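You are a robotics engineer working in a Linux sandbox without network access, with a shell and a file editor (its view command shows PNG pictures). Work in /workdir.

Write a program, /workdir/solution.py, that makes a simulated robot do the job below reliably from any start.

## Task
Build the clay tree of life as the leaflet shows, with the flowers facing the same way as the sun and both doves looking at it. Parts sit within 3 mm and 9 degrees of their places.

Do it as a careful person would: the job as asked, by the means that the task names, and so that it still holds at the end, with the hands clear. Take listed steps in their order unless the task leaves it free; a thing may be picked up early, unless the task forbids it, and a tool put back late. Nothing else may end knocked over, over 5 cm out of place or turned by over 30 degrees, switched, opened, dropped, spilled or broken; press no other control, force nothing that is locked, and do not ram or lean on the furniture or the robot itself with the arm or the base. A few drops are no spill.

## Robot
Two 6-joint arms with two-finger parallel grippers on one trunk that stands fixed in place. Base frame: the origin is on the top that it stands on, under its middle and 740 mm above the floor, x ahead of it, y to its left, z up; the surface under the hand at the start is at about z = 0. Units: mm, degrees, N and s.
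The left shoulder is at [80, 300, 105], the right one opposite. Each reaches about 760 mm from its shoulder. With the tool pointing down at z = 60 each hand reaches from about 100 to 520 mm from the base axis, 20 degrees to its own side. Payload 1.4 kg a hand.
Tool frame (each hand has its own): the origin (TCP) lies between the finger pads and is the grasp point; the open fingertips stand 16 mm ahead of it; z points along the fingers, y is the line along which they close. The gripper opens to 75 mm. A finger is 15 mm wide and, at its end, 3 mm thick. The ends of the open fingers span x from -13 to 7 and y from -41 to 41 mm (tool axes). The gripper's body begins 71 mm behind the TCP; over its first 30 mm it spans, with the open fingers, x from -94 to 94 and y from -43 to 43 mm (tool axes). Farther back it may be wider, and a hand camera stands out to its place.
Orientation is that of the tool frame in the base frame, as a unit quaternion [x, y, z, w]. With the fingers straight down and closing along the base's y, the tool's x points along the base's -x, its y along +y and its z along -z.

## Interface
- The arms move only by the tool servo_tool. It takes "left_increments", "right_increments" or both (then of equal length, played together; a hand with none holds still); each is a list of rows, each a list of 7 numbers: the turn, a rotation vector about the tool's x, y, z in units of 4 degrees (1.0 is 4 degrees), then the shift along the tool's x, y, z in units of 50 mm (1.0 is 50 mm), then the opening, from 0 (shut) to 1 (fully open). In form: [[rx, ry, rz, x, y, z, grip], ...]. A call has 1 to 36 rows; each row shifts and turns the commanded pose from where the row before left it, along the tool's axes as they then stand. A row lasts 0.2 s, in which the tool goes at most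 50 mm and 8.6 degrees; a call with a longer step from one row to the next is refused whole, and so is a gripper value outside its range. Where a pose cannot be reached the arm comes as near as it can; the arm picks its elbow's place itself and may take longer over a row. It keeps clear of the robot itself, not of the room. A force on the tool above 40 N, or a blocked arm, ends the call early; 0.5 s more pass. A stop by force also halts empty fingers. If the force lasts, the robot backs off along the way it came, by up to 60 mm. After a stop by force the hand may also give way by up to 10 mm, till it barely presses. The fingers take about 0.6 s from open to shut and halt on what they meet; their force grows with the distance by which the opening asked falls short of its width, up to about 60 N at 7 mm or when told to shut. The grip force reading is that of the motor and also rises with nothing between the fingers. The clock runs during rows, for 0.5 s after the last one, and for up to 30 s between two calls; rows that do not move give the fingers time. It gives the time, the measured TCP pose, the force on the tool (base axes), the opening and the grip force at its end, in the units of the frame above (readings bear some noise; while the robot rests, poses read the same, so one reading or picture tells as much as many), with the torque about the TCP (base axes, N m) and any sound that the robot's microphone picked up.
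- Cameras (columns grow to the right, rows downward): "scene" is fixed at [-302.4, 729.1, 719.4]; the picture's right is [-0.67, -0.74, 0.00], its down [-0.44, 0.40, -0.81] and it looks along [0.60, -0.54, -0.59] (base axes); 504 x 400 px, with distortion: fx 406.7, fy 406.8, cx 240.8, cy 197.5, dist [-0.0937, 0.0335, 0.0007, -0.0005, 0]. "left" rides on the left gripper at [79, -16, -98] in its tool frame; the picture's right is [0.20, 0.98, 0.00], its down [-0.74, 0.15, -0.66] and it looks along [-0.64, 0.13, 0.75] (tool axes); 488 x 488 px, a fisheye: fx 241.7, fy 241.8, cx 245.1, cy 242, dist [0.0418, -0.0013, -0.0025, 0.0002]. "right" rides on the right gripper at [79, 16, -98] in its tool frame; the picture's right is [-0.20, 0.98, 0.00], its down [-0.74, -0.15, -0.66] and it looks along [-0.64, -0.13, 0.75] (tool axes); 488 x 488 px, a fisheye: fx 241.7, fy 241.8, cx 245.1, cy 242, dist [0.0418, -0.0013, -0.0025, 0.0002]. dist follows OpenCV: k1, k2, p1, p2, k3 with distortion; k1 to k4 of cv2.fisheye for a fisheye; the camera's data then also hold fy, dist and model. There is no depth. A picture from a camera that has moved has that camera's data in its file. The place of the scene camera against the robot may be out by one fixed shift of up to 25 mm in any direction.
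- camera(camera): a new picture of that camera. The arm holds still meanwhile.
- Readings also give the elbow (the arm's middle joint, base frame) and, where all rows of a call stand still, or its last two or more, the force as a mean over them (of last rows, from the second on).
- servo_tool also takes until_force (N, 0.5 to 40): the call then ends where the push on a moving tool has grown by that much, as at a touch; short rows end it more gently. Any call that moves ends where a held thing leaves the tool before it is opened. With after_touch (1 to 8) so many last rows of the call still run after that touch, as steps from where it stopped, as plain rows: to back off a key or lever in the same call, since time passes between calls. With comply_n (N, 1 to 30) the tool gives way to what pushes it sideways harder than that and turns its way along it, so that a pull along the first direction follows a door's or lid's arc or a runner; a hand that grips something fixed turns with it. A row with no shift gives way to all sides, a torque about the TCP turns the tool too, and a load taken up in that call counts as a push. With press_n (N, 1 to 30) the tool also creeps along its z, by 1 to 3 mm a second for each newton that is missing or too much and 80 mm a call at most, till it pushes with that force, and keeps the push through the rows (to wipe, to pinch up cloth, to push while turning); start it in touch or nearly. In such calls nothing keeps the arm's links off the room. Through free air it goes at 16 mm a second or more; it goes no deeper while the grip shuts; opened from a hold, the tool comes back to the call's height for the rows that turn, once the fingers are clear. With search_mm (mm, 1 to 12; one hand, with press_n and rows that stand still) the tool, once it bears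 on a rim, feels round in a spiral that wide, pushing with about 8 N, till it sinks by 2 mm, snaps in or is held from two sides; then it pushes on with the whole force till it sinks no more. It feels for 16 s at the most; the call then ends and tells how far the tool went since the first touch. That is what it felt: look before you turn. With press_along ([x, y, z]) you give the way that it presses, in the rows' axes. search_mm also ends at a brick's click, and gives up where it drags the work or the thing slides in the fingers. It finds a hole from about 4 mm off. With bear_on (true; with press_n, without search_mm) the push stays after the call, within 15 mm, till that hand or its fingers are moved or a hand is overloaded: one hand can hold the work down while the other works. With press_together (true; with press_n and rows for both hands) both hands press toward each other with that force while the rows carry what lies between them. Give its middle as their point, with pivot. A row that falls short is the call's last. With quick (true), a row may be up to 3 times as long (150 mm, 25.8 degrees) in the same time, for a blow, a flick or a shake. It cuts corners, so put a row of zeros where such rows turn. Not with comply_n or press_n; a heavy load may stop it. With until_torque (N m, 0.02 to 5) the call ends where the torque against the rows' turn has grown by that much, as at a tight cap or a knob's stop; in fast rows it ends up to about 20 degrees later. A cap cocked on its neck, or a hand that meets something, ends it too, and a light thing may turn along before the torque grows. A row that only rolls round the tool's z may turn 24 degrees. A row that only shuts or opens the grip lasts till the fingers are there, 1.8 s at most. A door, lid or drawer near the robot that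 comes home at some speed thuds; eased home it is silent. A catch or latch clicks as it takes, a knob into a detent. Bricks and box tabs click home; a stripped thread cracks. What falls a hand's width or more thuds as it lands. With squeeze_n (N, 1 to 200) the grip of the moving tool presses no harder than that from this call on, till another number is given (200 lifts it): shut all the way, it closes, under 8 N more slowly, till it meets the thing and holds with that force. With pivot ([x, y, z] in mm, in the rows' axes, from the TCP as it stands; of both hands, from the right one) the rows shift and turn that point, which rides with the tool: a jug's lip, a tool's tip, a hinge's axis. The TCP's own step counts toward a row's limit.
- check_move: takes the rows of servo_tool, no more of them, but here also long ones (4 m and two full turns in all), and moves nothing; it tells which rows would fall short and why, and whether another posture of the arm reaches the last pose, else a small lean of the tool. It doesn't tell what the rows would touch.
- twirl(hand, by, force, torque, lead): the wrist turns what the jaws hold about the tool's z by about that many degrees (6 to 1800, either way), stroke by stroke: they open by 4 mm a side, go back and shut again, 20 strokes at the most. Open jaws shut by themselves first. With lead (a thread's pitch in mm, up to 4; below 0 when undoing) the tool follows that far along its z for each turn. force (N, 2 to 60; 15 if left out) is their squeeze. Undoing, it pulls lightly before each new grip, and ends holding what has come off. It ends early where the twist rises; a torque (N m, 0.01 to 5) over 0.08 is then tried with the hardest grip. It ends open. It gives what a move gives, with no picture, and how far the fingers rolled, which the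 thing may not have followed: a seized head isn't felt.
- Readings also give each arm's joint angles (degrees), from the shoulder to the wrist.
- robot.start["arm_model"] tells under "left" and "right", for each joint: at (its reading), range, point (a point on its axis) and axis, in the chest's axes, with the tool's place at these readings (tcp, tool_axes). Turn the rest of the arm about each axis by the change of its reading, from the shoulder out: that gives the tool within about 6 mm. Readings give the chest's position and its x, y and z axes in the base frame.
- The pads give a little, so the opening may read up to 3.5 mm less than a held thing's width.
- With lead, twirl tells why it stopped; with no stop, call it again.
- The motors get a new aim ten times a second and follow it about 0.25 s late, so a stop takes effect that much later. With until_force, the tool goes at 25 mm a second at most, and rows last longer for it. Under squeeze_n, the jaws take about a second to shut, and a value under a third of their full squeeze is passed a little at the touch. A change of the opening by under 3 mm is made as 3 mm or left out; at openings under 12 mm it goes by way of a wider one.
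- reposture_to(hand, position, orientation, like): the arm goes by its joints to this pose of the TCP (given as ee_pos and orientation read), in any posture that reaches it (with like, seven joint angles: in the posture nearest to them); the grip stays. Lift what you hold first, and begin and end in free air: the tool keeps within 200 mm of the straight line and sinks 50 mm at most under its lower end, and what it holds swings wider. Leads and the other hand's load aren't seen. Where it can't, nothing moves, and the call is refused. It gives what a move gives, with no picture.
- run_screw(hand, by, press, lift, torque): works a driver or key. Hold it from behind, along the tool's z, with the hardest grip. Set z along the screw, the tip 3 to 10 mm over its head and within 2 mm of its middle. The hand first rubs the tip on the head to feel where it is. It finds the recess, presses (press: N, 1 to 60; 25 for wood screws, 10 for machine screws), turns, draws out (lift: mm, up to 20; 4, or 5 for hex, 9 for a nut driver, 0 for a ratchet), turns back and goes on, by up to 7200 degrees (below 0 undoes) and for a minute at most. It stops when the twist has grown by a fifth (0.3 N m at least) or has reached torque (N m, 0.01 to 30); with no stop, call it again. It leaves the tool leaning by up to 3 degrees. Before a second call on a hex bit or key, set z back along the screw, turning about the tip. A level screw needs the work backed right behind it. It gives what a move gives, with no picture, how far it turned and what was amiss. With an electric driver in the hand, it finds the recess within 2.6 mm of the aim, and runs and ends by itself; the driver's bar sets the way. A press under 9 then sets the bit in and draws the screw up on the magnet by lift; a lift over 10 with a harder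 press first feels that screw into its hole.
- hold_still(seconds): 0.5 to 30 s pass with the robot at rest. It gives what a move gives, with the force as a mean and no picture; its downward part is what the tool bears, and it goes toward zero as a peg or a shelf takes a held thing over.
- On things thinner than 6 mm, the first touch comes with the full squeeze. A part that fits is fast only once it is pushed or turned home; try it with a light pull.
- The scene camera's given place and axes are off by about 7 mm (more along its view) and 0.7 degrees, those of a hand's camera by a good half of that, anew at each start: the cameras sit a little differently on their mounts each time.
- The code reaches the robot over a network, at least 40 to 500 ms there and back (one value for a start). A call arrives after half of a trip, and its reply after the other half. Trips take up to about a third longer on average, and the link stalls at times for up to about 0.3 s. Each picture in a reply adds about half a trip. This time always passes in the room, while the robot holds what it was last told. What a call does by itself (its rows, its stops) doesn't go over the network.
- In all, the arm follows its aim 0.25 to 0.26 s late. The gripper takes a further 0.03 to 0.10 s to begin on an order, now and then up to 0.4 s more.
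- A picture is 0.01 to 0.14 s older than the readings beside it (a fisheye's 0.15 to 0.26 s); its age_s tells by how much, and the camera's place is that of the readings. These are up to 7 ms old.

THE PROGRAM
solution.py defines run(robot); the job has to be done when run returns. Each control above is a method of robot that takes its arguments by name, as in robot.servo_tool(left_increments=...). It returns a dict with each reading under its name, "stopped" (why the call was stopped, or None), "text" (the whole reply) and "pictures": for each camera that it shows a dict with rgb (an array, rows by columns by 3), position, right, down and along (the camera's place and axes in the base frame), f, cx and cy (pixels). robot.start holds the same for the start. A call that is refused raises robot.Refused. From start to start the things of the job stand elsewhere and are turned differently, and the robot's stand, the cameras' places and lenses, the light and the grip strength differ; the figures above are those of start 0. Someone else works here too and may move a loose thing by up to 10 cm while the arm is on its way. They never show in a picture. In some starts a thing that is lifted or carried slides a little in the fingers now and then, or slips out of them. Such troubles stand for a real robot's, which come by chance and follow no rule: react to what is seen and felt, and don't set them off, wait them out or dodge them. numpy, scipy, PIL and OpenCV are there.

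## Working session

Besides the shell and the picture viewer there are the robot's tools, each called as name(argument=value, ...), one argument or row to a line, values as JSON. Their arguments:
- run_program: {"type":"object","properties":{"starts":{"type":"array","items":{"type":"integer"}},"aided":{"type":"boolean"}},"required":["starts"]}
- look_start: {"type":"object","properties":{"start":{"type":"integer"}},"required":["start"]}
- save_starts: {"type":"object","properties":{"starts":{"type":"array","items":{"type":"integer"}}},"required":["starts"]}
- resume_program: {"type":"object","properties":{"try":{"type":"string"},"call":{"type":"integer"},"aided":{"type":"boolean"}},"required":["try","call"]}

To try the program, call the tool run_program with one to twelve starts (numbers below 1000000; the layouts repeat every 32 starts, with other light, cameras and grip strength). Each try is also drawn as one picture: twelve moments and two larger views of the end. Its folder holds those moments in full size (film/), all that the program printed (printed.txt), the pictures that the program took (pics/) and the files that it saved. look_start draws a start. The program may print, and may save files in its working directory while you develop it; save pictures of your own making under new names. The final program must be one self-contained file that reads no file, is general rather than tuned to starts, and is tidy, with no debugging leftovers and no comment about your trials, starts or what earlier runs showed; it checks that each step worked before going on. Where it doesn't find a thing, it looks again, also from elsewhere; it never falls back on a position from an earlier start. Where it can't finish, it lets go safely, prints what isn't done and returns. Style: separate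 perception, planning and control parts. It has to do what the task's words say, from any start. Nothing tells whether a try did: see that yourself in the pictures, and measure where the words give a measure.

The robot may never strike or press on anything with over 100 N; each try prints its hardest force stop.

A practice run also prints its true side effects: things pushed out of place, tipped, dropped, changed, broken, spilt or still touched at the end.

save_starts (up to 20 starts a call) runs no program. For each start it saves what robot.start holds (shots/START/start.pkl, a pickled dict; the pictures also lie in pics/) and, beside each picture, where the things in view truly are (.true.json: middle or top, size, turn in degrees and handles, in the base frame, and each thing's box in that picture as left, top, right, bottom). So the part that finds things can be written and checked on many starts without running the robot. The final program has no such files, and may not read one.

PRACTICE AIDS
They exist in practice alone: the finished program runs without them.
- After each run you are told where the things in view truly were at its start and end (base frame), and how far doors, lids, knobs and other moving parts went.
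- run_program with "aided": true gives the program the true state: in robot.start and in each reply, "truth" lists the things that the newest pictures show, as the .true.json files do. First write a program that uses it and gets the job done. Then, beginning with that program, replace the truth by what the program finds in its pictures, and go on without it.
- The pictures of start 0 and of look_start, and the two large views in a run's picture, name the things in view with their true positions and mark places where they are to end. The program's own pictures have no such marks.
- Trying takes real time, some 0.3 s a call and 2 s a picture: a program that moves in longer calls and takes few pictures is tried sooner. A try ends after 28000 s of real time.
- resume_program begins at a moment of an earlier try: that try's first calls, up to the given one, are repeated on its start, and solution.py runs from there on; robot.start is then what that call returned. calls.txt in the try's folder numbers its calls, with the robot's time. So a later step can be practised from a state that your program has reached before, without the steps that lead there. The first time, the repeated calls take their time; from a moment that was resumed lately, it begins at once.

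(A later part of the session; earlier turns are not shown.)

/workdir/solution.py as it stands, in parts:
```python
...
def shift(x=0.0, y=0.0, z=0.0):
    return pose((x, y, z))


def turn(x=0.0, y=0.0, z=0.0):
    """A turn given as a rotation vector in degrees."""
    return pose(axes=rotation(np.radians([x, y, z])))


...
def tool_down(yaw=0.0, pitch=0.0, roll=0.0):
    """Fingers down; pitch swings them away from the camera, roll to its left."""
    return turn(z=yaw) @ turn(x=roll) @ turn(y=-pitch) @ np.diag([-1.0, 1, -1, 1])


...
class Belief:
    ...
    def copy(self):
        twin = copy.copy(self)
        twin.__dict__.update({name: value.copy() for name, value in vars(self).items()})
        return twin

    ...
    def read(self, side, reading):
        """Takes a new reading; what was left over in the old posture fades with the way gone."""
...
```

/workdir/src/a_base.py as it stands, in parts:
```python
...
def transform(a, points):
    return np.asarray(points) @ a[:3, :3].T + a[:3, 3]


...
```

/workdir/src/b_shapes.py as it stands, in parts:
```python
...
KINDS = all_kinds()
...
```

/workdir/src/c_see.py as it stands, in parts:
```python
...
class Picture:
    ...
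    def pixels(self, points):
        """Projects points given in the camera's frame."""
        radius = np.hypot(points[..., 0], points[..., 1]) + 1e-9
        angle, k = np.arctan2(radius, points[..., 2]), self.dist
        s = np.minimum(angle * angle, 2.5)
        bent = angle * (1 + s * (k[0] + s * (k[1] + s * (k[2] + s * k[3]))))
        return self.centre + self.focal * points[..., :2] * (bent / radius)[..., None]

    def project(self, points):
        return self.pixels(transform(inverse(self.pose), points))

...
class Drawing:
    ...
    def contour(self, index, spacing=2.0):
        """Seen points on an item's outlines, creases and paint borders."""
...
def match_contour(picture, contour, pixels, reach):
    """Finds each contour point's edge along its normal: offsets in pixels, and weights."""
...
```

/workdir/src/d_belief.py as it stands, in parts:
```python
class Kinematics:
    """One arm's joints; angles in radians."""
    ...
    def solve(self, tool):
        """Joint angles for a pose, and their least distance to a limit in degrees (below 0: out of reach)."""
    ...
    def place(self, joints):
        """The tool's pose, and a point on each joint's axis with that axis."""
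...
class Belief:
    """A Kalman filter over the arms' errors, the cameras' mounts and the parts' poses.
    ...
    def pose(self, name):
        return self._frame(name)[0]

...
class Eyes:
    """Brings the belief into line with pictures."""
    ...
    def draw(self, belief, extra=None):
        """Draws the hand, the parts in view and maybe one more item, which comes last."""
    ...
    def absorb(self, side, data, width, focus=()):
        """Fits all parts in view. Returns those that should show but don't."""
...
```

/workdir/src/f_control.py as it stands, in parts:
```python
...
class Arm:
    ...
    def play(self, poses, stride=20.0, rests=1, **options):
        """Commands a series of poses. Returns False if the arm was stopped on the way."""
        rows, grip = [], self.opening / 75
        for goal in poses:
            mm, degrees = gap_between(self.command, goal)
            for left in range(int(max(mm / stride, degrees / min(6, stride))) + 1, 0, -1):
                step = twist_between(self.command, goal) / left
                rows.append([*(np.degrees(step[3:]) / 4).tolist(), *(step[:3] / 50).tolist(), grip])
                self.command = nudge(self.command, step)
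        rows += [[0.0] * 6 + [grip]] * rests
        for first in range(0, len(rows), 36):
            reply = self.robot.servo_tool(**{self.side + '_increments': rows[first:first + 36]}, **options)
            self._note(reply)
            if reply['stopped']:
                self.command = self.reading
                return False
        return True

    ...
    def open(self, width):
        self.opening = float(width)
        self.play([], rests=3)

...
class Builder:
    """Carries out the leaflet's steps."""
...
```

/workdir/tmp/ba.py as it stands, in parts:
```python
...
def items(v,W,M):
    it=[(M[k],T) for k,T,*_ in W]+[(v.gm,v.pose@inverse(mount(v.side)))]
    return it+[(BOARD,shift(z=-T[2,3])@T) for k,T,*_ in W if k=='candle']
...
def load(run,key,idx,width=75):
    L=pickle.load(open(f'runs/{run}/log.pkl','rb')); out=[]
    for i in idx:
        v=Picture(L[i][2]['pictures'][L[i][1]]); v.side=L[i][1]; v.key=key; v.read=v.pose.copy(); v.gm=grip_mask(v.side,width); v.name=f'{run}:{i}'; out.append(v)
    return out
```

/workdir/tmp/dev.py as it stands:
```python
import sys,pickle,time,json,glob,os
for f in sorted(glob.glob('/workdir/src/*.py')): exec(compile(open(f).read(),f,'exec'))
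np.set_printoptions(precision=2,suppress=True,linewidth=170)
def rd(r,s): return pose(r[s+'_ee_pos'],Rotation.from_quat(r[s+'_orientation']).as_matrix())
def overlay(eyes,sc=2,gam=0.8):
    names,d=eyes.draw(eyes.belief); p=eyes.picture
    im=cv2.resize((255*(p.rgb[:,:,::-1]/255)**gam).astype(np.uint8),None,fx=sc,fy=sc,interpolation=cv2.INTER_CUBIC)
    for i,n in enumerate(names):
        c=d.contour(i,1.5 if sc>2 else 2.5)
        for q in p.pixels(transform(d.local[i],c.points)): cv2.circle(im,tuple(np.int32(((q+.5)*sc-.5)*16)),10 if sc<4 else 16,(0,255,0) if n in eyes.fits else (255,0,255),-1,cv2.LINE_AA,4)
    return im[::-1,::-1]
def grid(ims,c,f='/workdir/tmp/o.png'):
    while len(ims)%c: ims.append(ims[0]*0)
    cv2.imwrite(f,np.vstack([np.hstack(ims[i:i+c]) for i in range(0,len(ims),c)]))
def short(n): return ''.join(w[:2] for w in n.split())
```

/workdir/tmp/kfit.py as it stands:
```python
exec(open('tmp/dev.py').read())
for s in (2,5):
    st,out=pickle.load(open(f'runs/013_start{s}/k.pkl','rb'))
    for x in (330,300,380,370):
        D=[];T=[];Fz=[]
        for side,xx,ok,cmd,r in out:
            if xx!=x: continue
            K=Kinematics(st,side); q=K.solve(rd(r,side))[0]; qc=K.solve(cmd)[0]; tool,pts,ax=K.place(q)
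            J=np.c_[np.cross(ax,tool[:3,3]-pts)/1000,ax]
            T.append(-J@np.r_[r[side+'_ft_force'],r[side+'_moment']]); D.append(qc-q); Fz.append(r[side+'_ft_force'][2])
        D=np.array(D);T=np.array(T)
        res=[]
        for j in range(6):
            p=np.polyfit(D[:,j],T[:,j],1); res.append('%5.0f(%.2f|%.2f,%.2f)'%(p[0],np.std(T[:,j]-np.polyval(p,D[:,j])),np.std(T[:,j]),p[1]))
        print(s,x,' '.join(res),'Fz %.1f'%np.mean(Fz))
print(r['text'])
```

View /workdir/runs/013_start2/film.png

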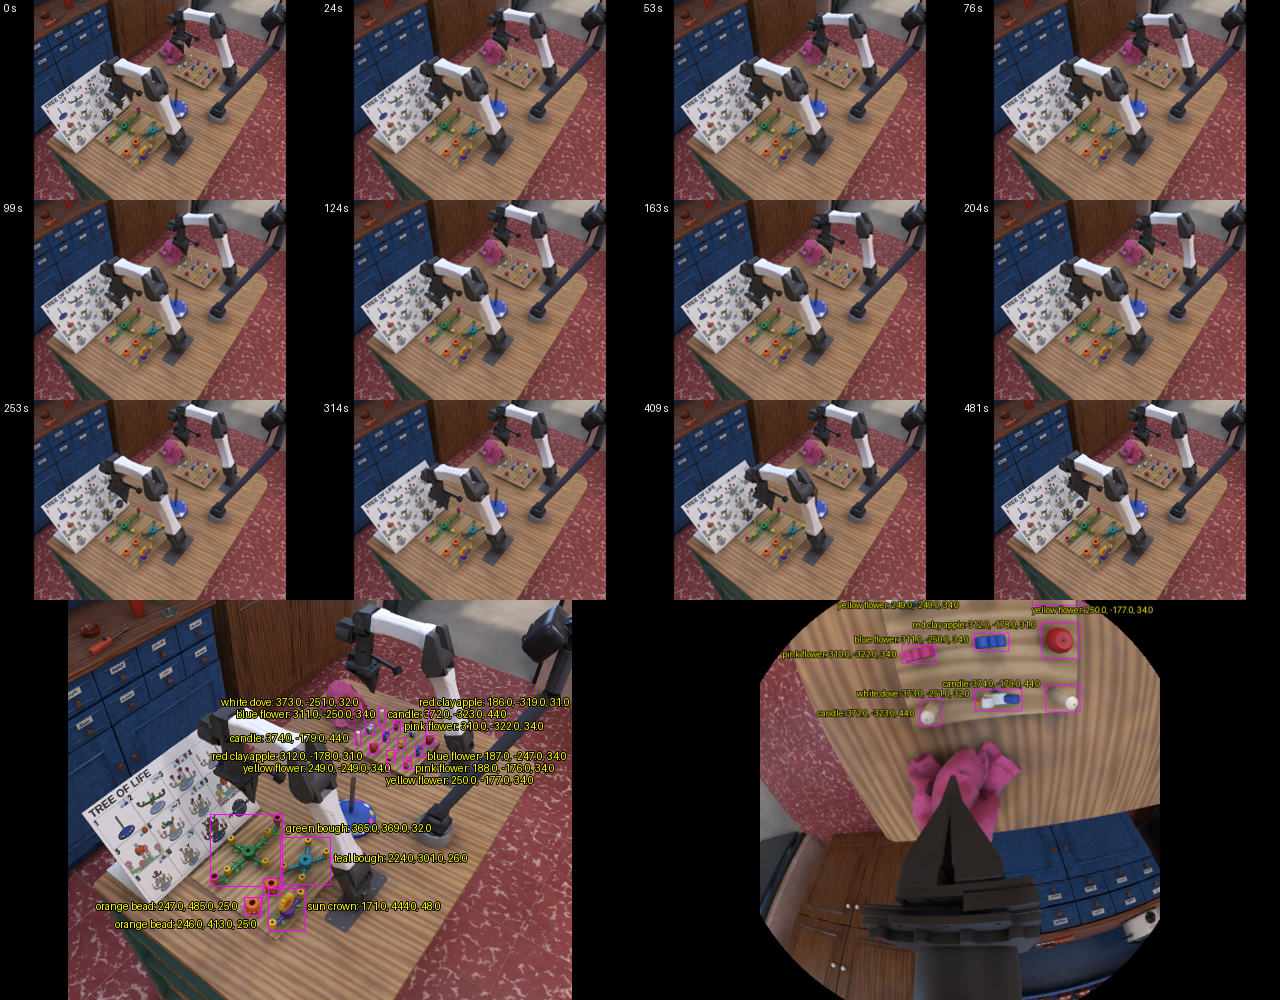

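```bash
cd /workdir; python - <<'E'
p='/workdir/src/f_control.py'; s=open(p).read()
s=s.replace("            if reply['stopped']:\n","            if reply['stopped'] or 'out of reach' in reply['text']:\n")
open(p,'w').write(s)
E
cat src/*.py > solution.py; cat >> solution.py <<'E'
import pickle
def run(robot):
    b=Builder(robot); out=[]; rng=np.random.default_rng(1)
    r=robot.check_move(right_increments=[[0,0,0,0,0,-0.5,1]]*4); print(r['text'][:400])
    for side,spots in (('right',((330,-40,40,0),(300,-30,60,40))),('left',((380,140,-30,0),(370,120,-90,35)))):
        a=b.arms[side]; home=a.reading
        a.opening=0
        for x,y,yaw,pitch in spots:
            T=shift(x,y,50)@tool_down(yaw,pitch)
            if not a.play([shift(z=80)@T,T],30): print('short'); return
            while True:
                a.play([shift(z=-3)@a.command]); r=robot.hold_still(seconds=0.5)
                if r[side+'_ft_force'][2]>5 or a.command[2,3]<-5: break
            base=a.command
            for k in range(22):
                g=shift(*rng.uniform(-4,4,2),rng.uniform(-2,1))@base@turn(*rng.uniform(-1,1,3))
                ok=a.play([g],2); r=robot.hold_still(seconds=0.6)
                out.append((side,x,ok,a.command.copy(),{k:v for k,v in r.items() if k!='pictures'}))
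            a.play([shift(z=80)@T],20)
        a.play([home],30)
    pickle.dump((robot.start,out),open('k.pkl','wb'))
    r=robot.servo_tool(right_increments=[[0,0,0,0,0,-0.5,1]]*4); print(r['stopped'],r['text'][:300],'...',r['text'][-300:])
E
```

```text
(no output)
```

run_program(
  starts=[2,5],
)

```text
start 2: the program ran to its end; ended at 393 s after 278 calls; force stops 0; side effects: none; picture: runs/014_start2/film.png
truly, at the start (base frame, mm): green bough middle [365.0, 369.0, 32.0], turned -91.0 degrees; teal bough middle [224.0, 301.0, 26.0], turned -91.0 degrees; sun crown middle [171.0, 444.0, 48.0], turned -91.0 degrees; orange bead middle [247.0, 485.0, 25.0], turned -91.0 degrees; orange bead middle [246.0, 413.0, 25.0], turned -91.0 degrees; candle middle [374.0, -179.0, 44.0], turned -91.0 degrees; candle middle [372.0, -323.0, 44.0], turned -91.0 degrees; pink flower middle [310.0, -322.0, 34.0], turned -91.0 degrees; pink flower middle [188.0, -176.0, 34.0], turned -91.0 degrees; red clay apple middle [312.0, -178.0, 31.0], turned -91.0 degrees; red clay apple middle [186.0, -319.0, 31.0], turned -91.0 degrees; yellow flower middle [249.0, -249.0, 34.0], turned -91.0 degrees; yellow flower middle [250.0, -177.0, 34.0], turned -91.0 degrees; blue flower middle [187.0, -247.0, 34.0], turned -91.0 degrees; blue flower middle [311.0, -250.0, 34.0], turned -91.0 degrees; white dove middle [373.0, -251.0, 32.0], turned -91.0 degrees
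truly, at the end (base frame, mm): green bough middle [365.0, 370.0, 32.0], turned -92.0 degrees; teal bough middle [224.0, 302.0, 26.0], turned -91.0 degrees; sun crown middle [171.0, 444.0, 48.0], turned -91.0 degrees; orange bead middle [247.0, 486.0, 25.0], turned -91.0 degrees; orange bead middle [246.0, 414.0, 25.0], turned -91.0 degrees; candle middle [374.0, -179.0, 44.0], turned -91.0 degrees; candle middle [372.0, -323.0, 44.0], turned -91.0 degrees; pink flower middle [310.0, -322.0, 34.0], turned -91.0 degrees; pink flower middle [188.0, -176.0, 34.0], turned -91.0 degrees; red clay apple middle [312.0, -178.0, 31.0], turned -91.0 degrees; red clay apple middle [186.0, -319.0, 31.0], turned -91.0 degrees; yellow flower middle [249.0, -249.0, 34.0], turned -91.0 degrees; yellow flower middle [250.0, -177.0, 34.0], turned -91.0 degrees; blue flower middle [187.0, -247.0, 34.0], turned -91.0 degrees; blue flower middle [311.0, -250.0, 34.0], turned -91.0 degrees; white dove middle [373.0, -251.0, 32.0], turned -91.0 degrees
right hand would fall short: row 2, 3, 4 (row 2: joint 4 at its end (1 is at the shoulder); short by 25.0 mm and 0.0 degrees; no clear posture reaches the last pose from here; it does with the tool turned by [0.0, -15.0, 0.0] degrees about the base axes)
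None time: 393.1
left_ee_pos: [399.9, 296.0, 123.5]
left_orientation: [0.001, 1.0, -0.004, 0.003]
left_ft_force: [0.4, -0.4, 0.2]
left_moment: [-0.04, 0.0, -0.02]
left_grip_width: 0.0
left_finger_force: 38.7
left_joint angles: [0.4, 24.8, 0.0, 74.6, 80.2, 89.6, 0.3]
left_elbow: [191.0, 298.9, 344.9]
righ ...  of reach, approached as far as the arm can: row 2 (row 2: joint 4 at its end (1 is at the shoulder); short by 25.0 mm and 0.0 degrees)
right joints allow a turn about the tool's z of: [120.0, -120.0]
chest position: [-0.1, -0.0, 104.9]
chest axes: [[1.0, 0.0, 0.0], [0.0, 1.0, 0.0], [0.0, 0.0, 1.0]]

start 5: the program ran to its end; ended at 420 s after 282 calls; force stops 0; side effects: none; picture: runs/014_start5/film.png
truly, at the start (base frame, mm): green bough middle [356.0, 376.0, 32.0], turned -93.0 degrees; teal bough middle [213.0, 313.0, 26.0], turned -93.0 degrees; sun crown middle [165.0, 457.0, 48.0], turned -93.0 degrees; orange bead middle [242.0, 497.0, 25.0], turned -93.0 degrees; orange bead middle [238.0, 425.0, 25.0], turned -93.0 degrees; candle middle [399.0, -209.0, 44.0], turned -102.0 degrees; candle middle [369.0, -349.0, 44.0], turned -102.0 degrees; pink flower middle [309.0, -336.0, 34.0], turned -102.0 degrees; pink flower middle [217.0, -170.0, 34.0], turned -102.0 degrees; red clay apple middle [339.0, -196.0, 31.0], turned -102.0 degrees; red clay apple middle [187.0, -311.0, 31.0], turned -102.0 degrees; yellow flower middle [263.0, -253.0, 34.0], turned -102.0 degrees; yellow flower middle [278.0, -183.0, 34.0], turned -102.0 degrees; blue flower middle [202.0, -240.0, 34.0], turned -102.0 degrees; blue flower middle [324.0, -266.0, 34.0], turned -102.0 degrees; white dove middle [384.0, -279.0, 32.0], turned -102.0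 degrees
truly, at the end (base frame, mm): green bough middle [356.0, 377.0, 32.0], turned -93.0 degrees; teal bough middle [213.0, 313.0, 26.0], turned -93.0 degrees; sun crown middle [164.0, 458.0, 48.0], turned -93.0 degrees; orange bead middle [241.0, 497.0, 25.0], turned -93.0 degrees; orange bead middle [238.0, 425.0, 25.0], turned -93.0 degrees; candle middle [399.0, -209.0, 44.0], turned -102.0 degrees; candle middle [369.0, -349.0, 44.0], turned -102.0 degrees; pink flower middle [309.0, -336.0, 34.0], turned -102.0 degrees; pink flower middle [218.0, -170.0, 34.0], turned -102.0 degrees; red clay apple middle [339.0, -196.0, 31.0], turned -102.0 degrees; red clay apple middle [187.0, -311.0, 31.0], turned -102.0 degrees; yellow flower middle [263.0, -253.0, 34.0], turned -102.0 degrees; yellow flower middle [278.0, -183.0, 34.0], turned -102.0 degrees; blue flower middle [202.0, -240.0, 34.0], turned -102.0 degrees; blue flower middle [324.0, -266.0, 34.0], turned -102.0 degrees; white dove middle [384.0, -279.0, 32.0], turned -102.0 degrees
right hand would fall short: row 2, 3, 4 (row 2: joint 4 at its end (1 is at the shoulder); short by 27.0 mm and 0.0 degrees; no clear posture reaches the last pose from here; it does with the tool turned by [21.0, -21.0, 0.0] degrees about the base axes)
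None time: 420.2
left_ee_pos: [397.7, 295.4, 133.5]
left_orientation: [0.001, 1.0, -0.007, 0.0]
left_ft_force: [-1.7, 0.0, -0.5]
left_moment: [0.02, -0.04, -0.02]
left_grip_width: 0.0
left_finger_force: 36.6
left_joint angles: [0.3, 24.9, 0.0, 72.2, 82.9, 89.2, 0.2]
left_elbow: [191.0, 299.0, 345.2]
righ ... ut of reach, approached as far as the arm can: row 2 (row 2: joint 4 at its end (1 is at the shoulder); short by 27.0 mm and 0.0 degrees)
right joints allow a turn about the tool's z of: [120.0, -120.0]
chest position: [0.1, 0.0, 105.0]
chest axes: [[1.0, 0.0, 0.0], [0.0, 1.0, 0.0], [0.0, 0.0, 1.0]]
```

```bash
cd /workdir; sed -i 's/013_/014_/; s/^print(r\[.text.\])//' tmp/kfit.py; python tmp/kfit.py
```

```text
2 330    72(0.30|0.35,-0.12)    47(0.66|0.68,3.31)    16(0.84|0.85,2.57)    18(0.40|0.43,0.07)     7(0.14|0.15,0.07)     4(0.03|0.04,-0.01) Fz 10.6
2 300    55(0.27|0.31,0.13)   281(0.83|1.18,-0.24)   169(0.53|0.72,2.37)    14(0.31|0.35,0.19)     8(0.13|0.14,0.07)     6(0.03|0.06,-0.05) Fz 16.5
2 380    28(0.21|0.22,-0.11)   -22(0.80|0.81,3.51)   151(0.70|0.93,1.75)    28(0.36|0.40,0.11)    10(0.08|0.11,0.06)     3(0.02|0.03,-0.02) Fz 9.4
2 370    94(0.52|0.56,-0.24)   108(0.83|0.88,1.82)    86(0.96|1.03,1.43)     8(0.30|0.31,0.04)    22(0.10|0.22,0.26)     9(0.07|0.11,-0.04) Fz 8.6
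5 330    95(0.23|0.31,-0.07)   -21(0.80|0.80,2.61)    48(0.85|0.88,1.33)    17(0.35|0.39,-0.13)     8(0.13|0.14,0.02)     3(0.03|0.04,-0.00) Fz 7.0
5 300    84(0.28|0.32,-0.03)   267(0.77|1.38,0.74)    85(0.65|0.70,1.15)    17(0.28|0.37,-0.04)    11(0.12|0.14,-0.02)     6(0.03|0.06,-0.02) Fz 14.8
5 380    56(0.20|0.23,-0.02)    17(0.68|0.68,2.18)    98(0.68|0.81,1.04)    36(0.35|0.40,0.12)     6(0.09|0.10,-0.02)     3(0.04|0.04,-0.01) Fz 6.8
5 370   130(0.37|0.50,0.03)    18(0.48|0.48,1.39)    66(0.60|0.65,0.90)    12(0.25|0.26,0.02)    14(0.14|0.17,-0.05)    11(0.05|0.11,-0.03) Fz 5.0
```

```bash
cd /workdir; cat > tmp/kfit.py <<'E'
exec(open('tmp/dev.py').read())
for s in (2,5):
    st,out=pickle.load(open(f'runs/014_start{s}/k.pkl','rb'))
    for x in (330,300,380,370):
        D=[];T=[];F=[];L=[]
        for side,xx,ok,cmd,r in out:
            if xx!=x: continue
            K=Kinematics(st,side); q=K.solve(rd(r,side))[0]; qc=K.solve(cmd)[0]; tool,pts,ax=K.place(q)
            J=np.c_[np.cross(ax,tool[:3,3]-pts)/1000,ax]
            T.append(-J@np.r_[r[side+'_mean force'],r[side+'_moment']]); D.append(qc-q); F.append(r[side+'_mean force']); L.append(cmd[:3,3]-rd(r,side)[:3,3])
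        D=np.degrees(D);T=np.array(T)
        print(s,x,'dq',D.mean(0),'sd',D.std(0),'tau',T.mean(0),'sd',T.std(0),'F',np.mean(F,0),'lag',np.mean(L,0))
        print('      slope',np.array([np.polyfit(D[:,j],T[:,j],1)[0]*57.3 for j in range(6)]),'corr',np.array([np.corrcoef(D[:,j],T[:,j])[0,1] for j in range(6)]))
        if s==2 and x==330: print(np.c_[L,F,D][:12])
E
python tmp/kfit.py
```

```text
2 330 dq [-0.02  0.76  0.06 -0.51  0.27 -0.02] sd [0.15 0.23 0.35 0.52 0.37 0.37] tau [-0.14  3.98  2.66 -0.04  0.1  -0.01] sd [0.26 0.71 0.84 0.38 0.11 0.03] F [ 0.81  1.26 10.69] lag [ 1.04 -0.27 -5.34]
      slope [67.23 37.1  17.38 11.79  4.82  2.54] corr [0.65 0.21 0.13 0.28 0.3  0.61]
[[ 1.69  1.8  -6.27 -0.59 -0.88 10.    0.09  0.55  0.5  -1.43  0.2   0.17]
 [ 2.32  0.17 -5.35  1.28  2.97 11.41 -0.11  0.81 -0.06 -0.67  0.19 -0.26]
 [ 0.24  1.11 -6.19  2.23  1.75 12.33  0.09  0.62  0.46 -1.04 -0.01  0.03]
 [-1.27 -1.   -4.95 -0.54  0.3   9.15 -0.19  0.78  0.06  0.02 -0.34  0.5 ]
 [ 3.59  2.3  -5.48 -0.75 -0.08  9.36 -0.22  0.55  0.26 -1.53 -0.15  0.34]
 [ 1.03 -2.37 -5.03  1.39  1.81 12.28 -0.13  1.01 -0.3   0.22  0.62  0.33]
 [-1.88  0.03 -5.72  0.14 -0.13  9.73 -0.08  0.65  0.4  -0.44 -0.56  0.25]
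 [ 1.34 -0.92 -4.68 -0.74 -0.05  7.65 -0.1   0.87 -0.23 -0.12  0.3  -0.08]
 [-0.82  1.06 -5.05  2.67  1.75 11.11  0.27  0.49  0.41 -0.74  0.29  0.5 ]
 [-1.17 -2.45 -4.43 -0.14  0.35  9.48 -0.02  0.51  0.36 -0.05  0.16 -0.45]
 [-1.21 -2.74 -5.06  1.75  3.15 11.81  0.04  0.84  0.04  0.29  0.32 -0.66]
 [-0.08 -0.09 -4.88  2.27  1.8  10.95  0.08  0.69  0.11 -0.36  0.25  0.28]]
2 300 dq [ 0.21  1.02  0.02 -0.9   0.27 -0.11] sd [0.16 0.17 0.17 0.73 0.33 0.48] tau [ 0.32  4.8   2.51  0.02  0.11 -0.06] sd [0.3  1.2  0.69 0.32 0.14 0.06] F [-4.96 -6.9  16.54] lag [ 0.92  1.61 -4.39]
      slope [ 63.43 284.94 151.36  13.13   9.77   5.02] corr [0.59 0.71 0.65 0.52 0.4  0.71]
2 380 dq [-0.05  0.55  0.17 -0.48  0.02  0.1 ] sd [0.09 0.14 0.23 0.36 0.44 0.38] tau [-0.14  3.3   2.24 -0.09  0.07 -0.02] sd [0.18 0.88 0.96 0.37 0.09 0.03] F [ 0.75 -0.83  9.34] lag [ 0.29  0.17 -4.2 ]
      slope [ 54.22 -21.93 147.24  22.01   7.07   3.4 ] corr [ 0.49 -0.06  0.62  0.37  0.59  0.68]
2 370 dq [-0.16  0.3   0.39 -0.5  -1.66 -0.13] sd [0.13 0.15 0.24 0.51 0.52 0.53] tau [-0.57  2.44  1.96 -0.1  -0.34 -0.08] sd [0.48 0.88 0.97 0.26 0.17 0.11] F [-0.3  -1.74  8.83] lag [-2.18 -3.09 -1.79]
      slope [103.86 106.47  84.48   9.63  15.3    9.71] corr [0.5  0.32 0.37 0.33 0.82 0.82]
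5 330 dq [ 0.    0.37  0.16 -0.44  0.29 -0.06] sd [0.13 0.15 0.27 0.55 0.36 0.38] tau [-0.05  2.53  1.49 -0.26  0.05 -0.  ] sd [0.26 0.8  0.89 0.38 0.12 0.04] F [0.09 0.25 7.1 ] lag [ 0.89 -0.38 -3.22]
      slope [ 98.4  -38.72  59.8   14.94   5.33   3.34] corr [ 0.82 -0.13  0.32  0.38  0.28  0.62]
5 300 dq [ 0.28  0.72  0.15 -0.95  0.43 -0.12] sd [0.11 0.24 0.18 0.81 0.32 0.41] tau [ 0.45  4.07  1.35 -0.33  0.04 -0.03] sd [0.35 1.31 0.57 0.35 0.15 0.06] F [-5.39 -7.97 14.77] lag [ 0.64  1.32 -3.31]
      slope [116.38 256.98  76.47  17.94  15.52   5.77] corr [0.64 0.84 0.42 0.72 0.58 0.74]
5 380 dq [-0.01  0.44  0.2  -0.63  0.2   0.05] sd [0.12 0.16 0.26 0.3  0.45 0.4 ] tau [-0.05  2.3   1.36 -0.29  0.02 -0.01] sd [0.2  0.7  0.82 0.39 0.09 0.03] F [-0.05 -0.14  6.84] lag [ 1.03  0.16 -3.77]
      slope [ 61.9   -1.73 108.14  32.45   5.42   2.43] corr [ 0.63 -0.01  0.59  0.45  0.46  0.52]
5 370 dq [-0.14  0.19  0.34  0.26 -0.66  0.19] sd [0.15 0.14 0.22 0.38 0.39 0.54] tau [-0.34  1.48  1.22 -0.   -0.2  -0.01] sd [0.45 0.51 0.73 0.29 0.15 0.11] F [-0.09 -1.03  5.18] lag [-3.6   0.29 -2.28]
      slope [127.52  11.61  97.93  14.34  10.96  10.35] corr [0.74 0.06 0.5  0.33 0.51 0.88]
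```

```bash
cd /workdir; cat >> tmp/dev.py <<'E'
def restore(run,i):
    S,side,data,width,focus=pickle.load(open(f'/workdir/runs/{run}/looks/{i:03d}.pkl','rb'))
    s=int(run.split('start')[1]); f=f'/workdir/runs/{run}/start.pkl'
    st=pickle.load(open(f if os.path.exists(f) else f'/workdir/shots/{s}/start.pkl','rb'))
    arms={k:Kinematics(st,k) for k in('left','right')}
    B=Belief(arms,{k:np.eye(4) for k in arms}); B.__dict__.update(S['belief']); B.kind={n:KINDS[k] for n,k in S['kind'].items()}; B._frames={}
    E=Eyes(B); E.__dict__.update(S['eyes'])
    return B,E,side,data,width,focus
def zoom(E,point,r=30,sc=8,raw=False):
    p=E.picture; names,d=E.draw(E.belief); c=np.int32(p.project(np.array(point,float))); c=np.clip(c,r,487-r)
    im=cv2.resize((255*(p.rgb[c[1]-r:c[1]+r,c[0]-r:c[0]+r,::-1]/255)**.8).astype(np.uint8),None,fx=sc,fy=sc,interpolation=cv2.INTER_CUBIC)
    if not raw:
      for i,n in enumerate(names):
        ct=d.contour(i,1.0); px=p.pixels(transform(d.local[i],ct.points))
        if not len(px): continue
        off,sure=match_contour(p,ct,px,2)
        for q,o,w in zip(px,off,sure): cv2.circle(im,tuple(np.int32(((q-c+r+.5)*sc-.5)*16)),18,(0,255,0) if abs(o)<.9 and w>.3 else (0,0,255) if w>.3 else (0,0,0),-1,cv2.LINE_AA,4)
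    return im[::-1,::-1].copy()
E
cat > tmp/z1.py <<'E'
exec(open('tmp/dev.py').read())
ims=[]
for i,pts in ((15,['yellow flower 2','pink flower 1',(402,-162,55),'dove 1']),(22,['yellow flower 2','blue flower 1',(402,-305,55),'pink flower 2']),(35,['yellow flower 2','blue flower 1',(402,-162,55),'apple 1'])):
    B,E,side,data,w,f=restore('012_start1',i); E.absorb(side,data,w,f)
    for p in pts: ims.append(zoom(E,transform(B.pose(p),(0,0,18)) if isinstance(p,str) else p,30 if i<30 else 48,8 if i<30 else 5))
grid(ims,4)
E
python tmp/z1.py
```

```text
(no output)
```

View /workdir/tmp/o.png

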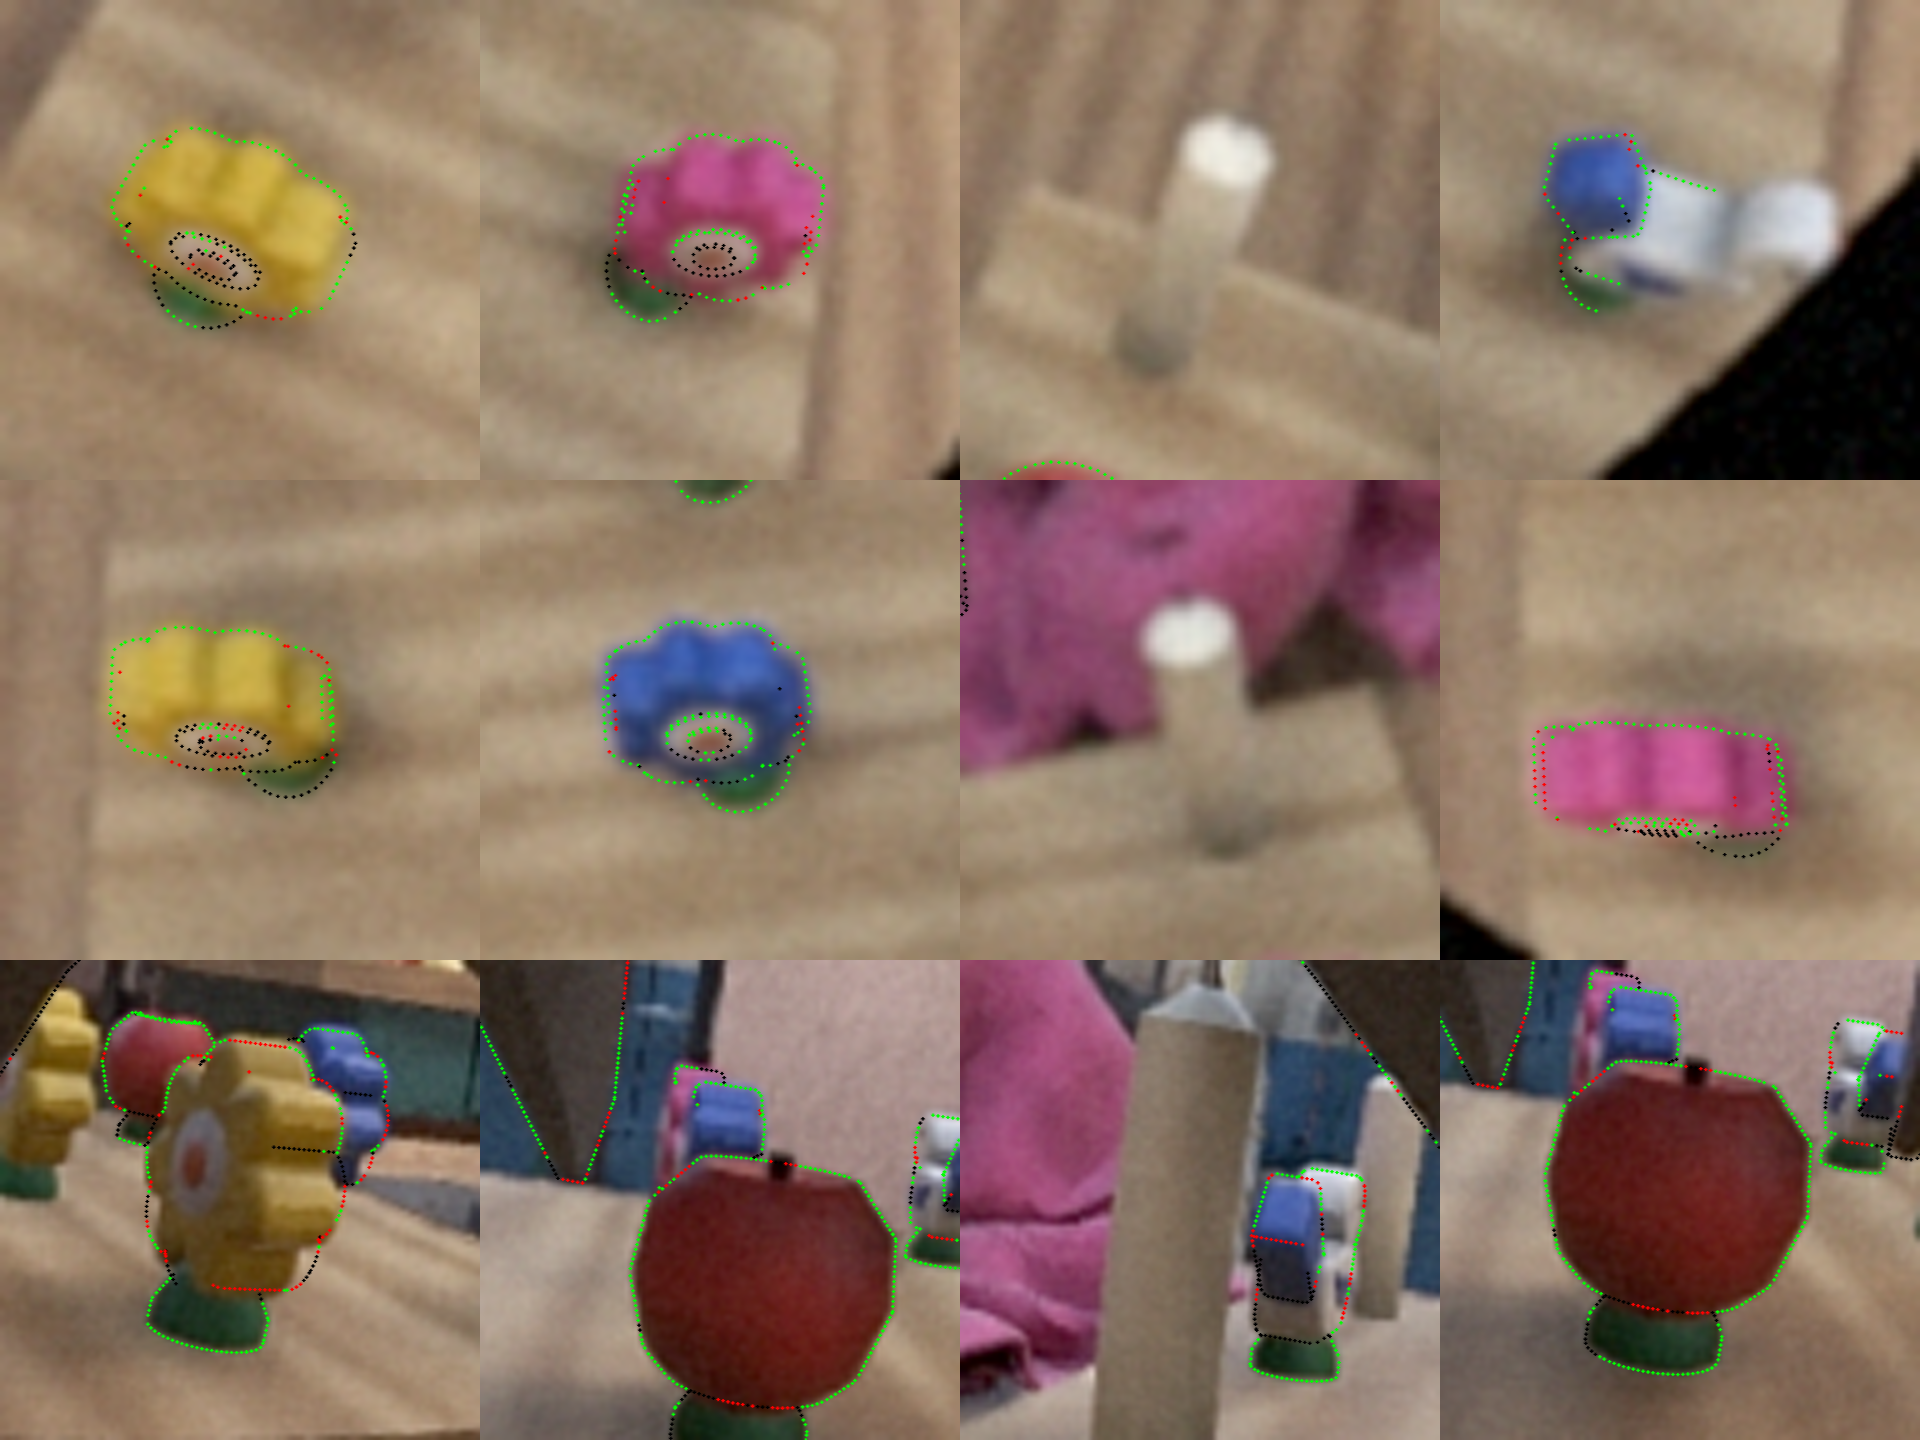

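```bash
cd /workdir; cat > tmp/z1.py <<'E'
exec(open('tmp/dev.py').read())
ims=[]
for i,pts in ((28,[(225,88,30),(225,88,180)]),(31,[(225,88,30)]),(33,[(225,88,40)]),(40,[(225,88,40),(287,90,75)])):
    B,E,side,data,w,f=restore('012_start1',i); E.absorb(side,data,w,f)
    for p in pts: ims.append(zoom(E,p,80,4))
grid(ims,3)
E
python tmp/z1.py
```

```text
(no output)
```

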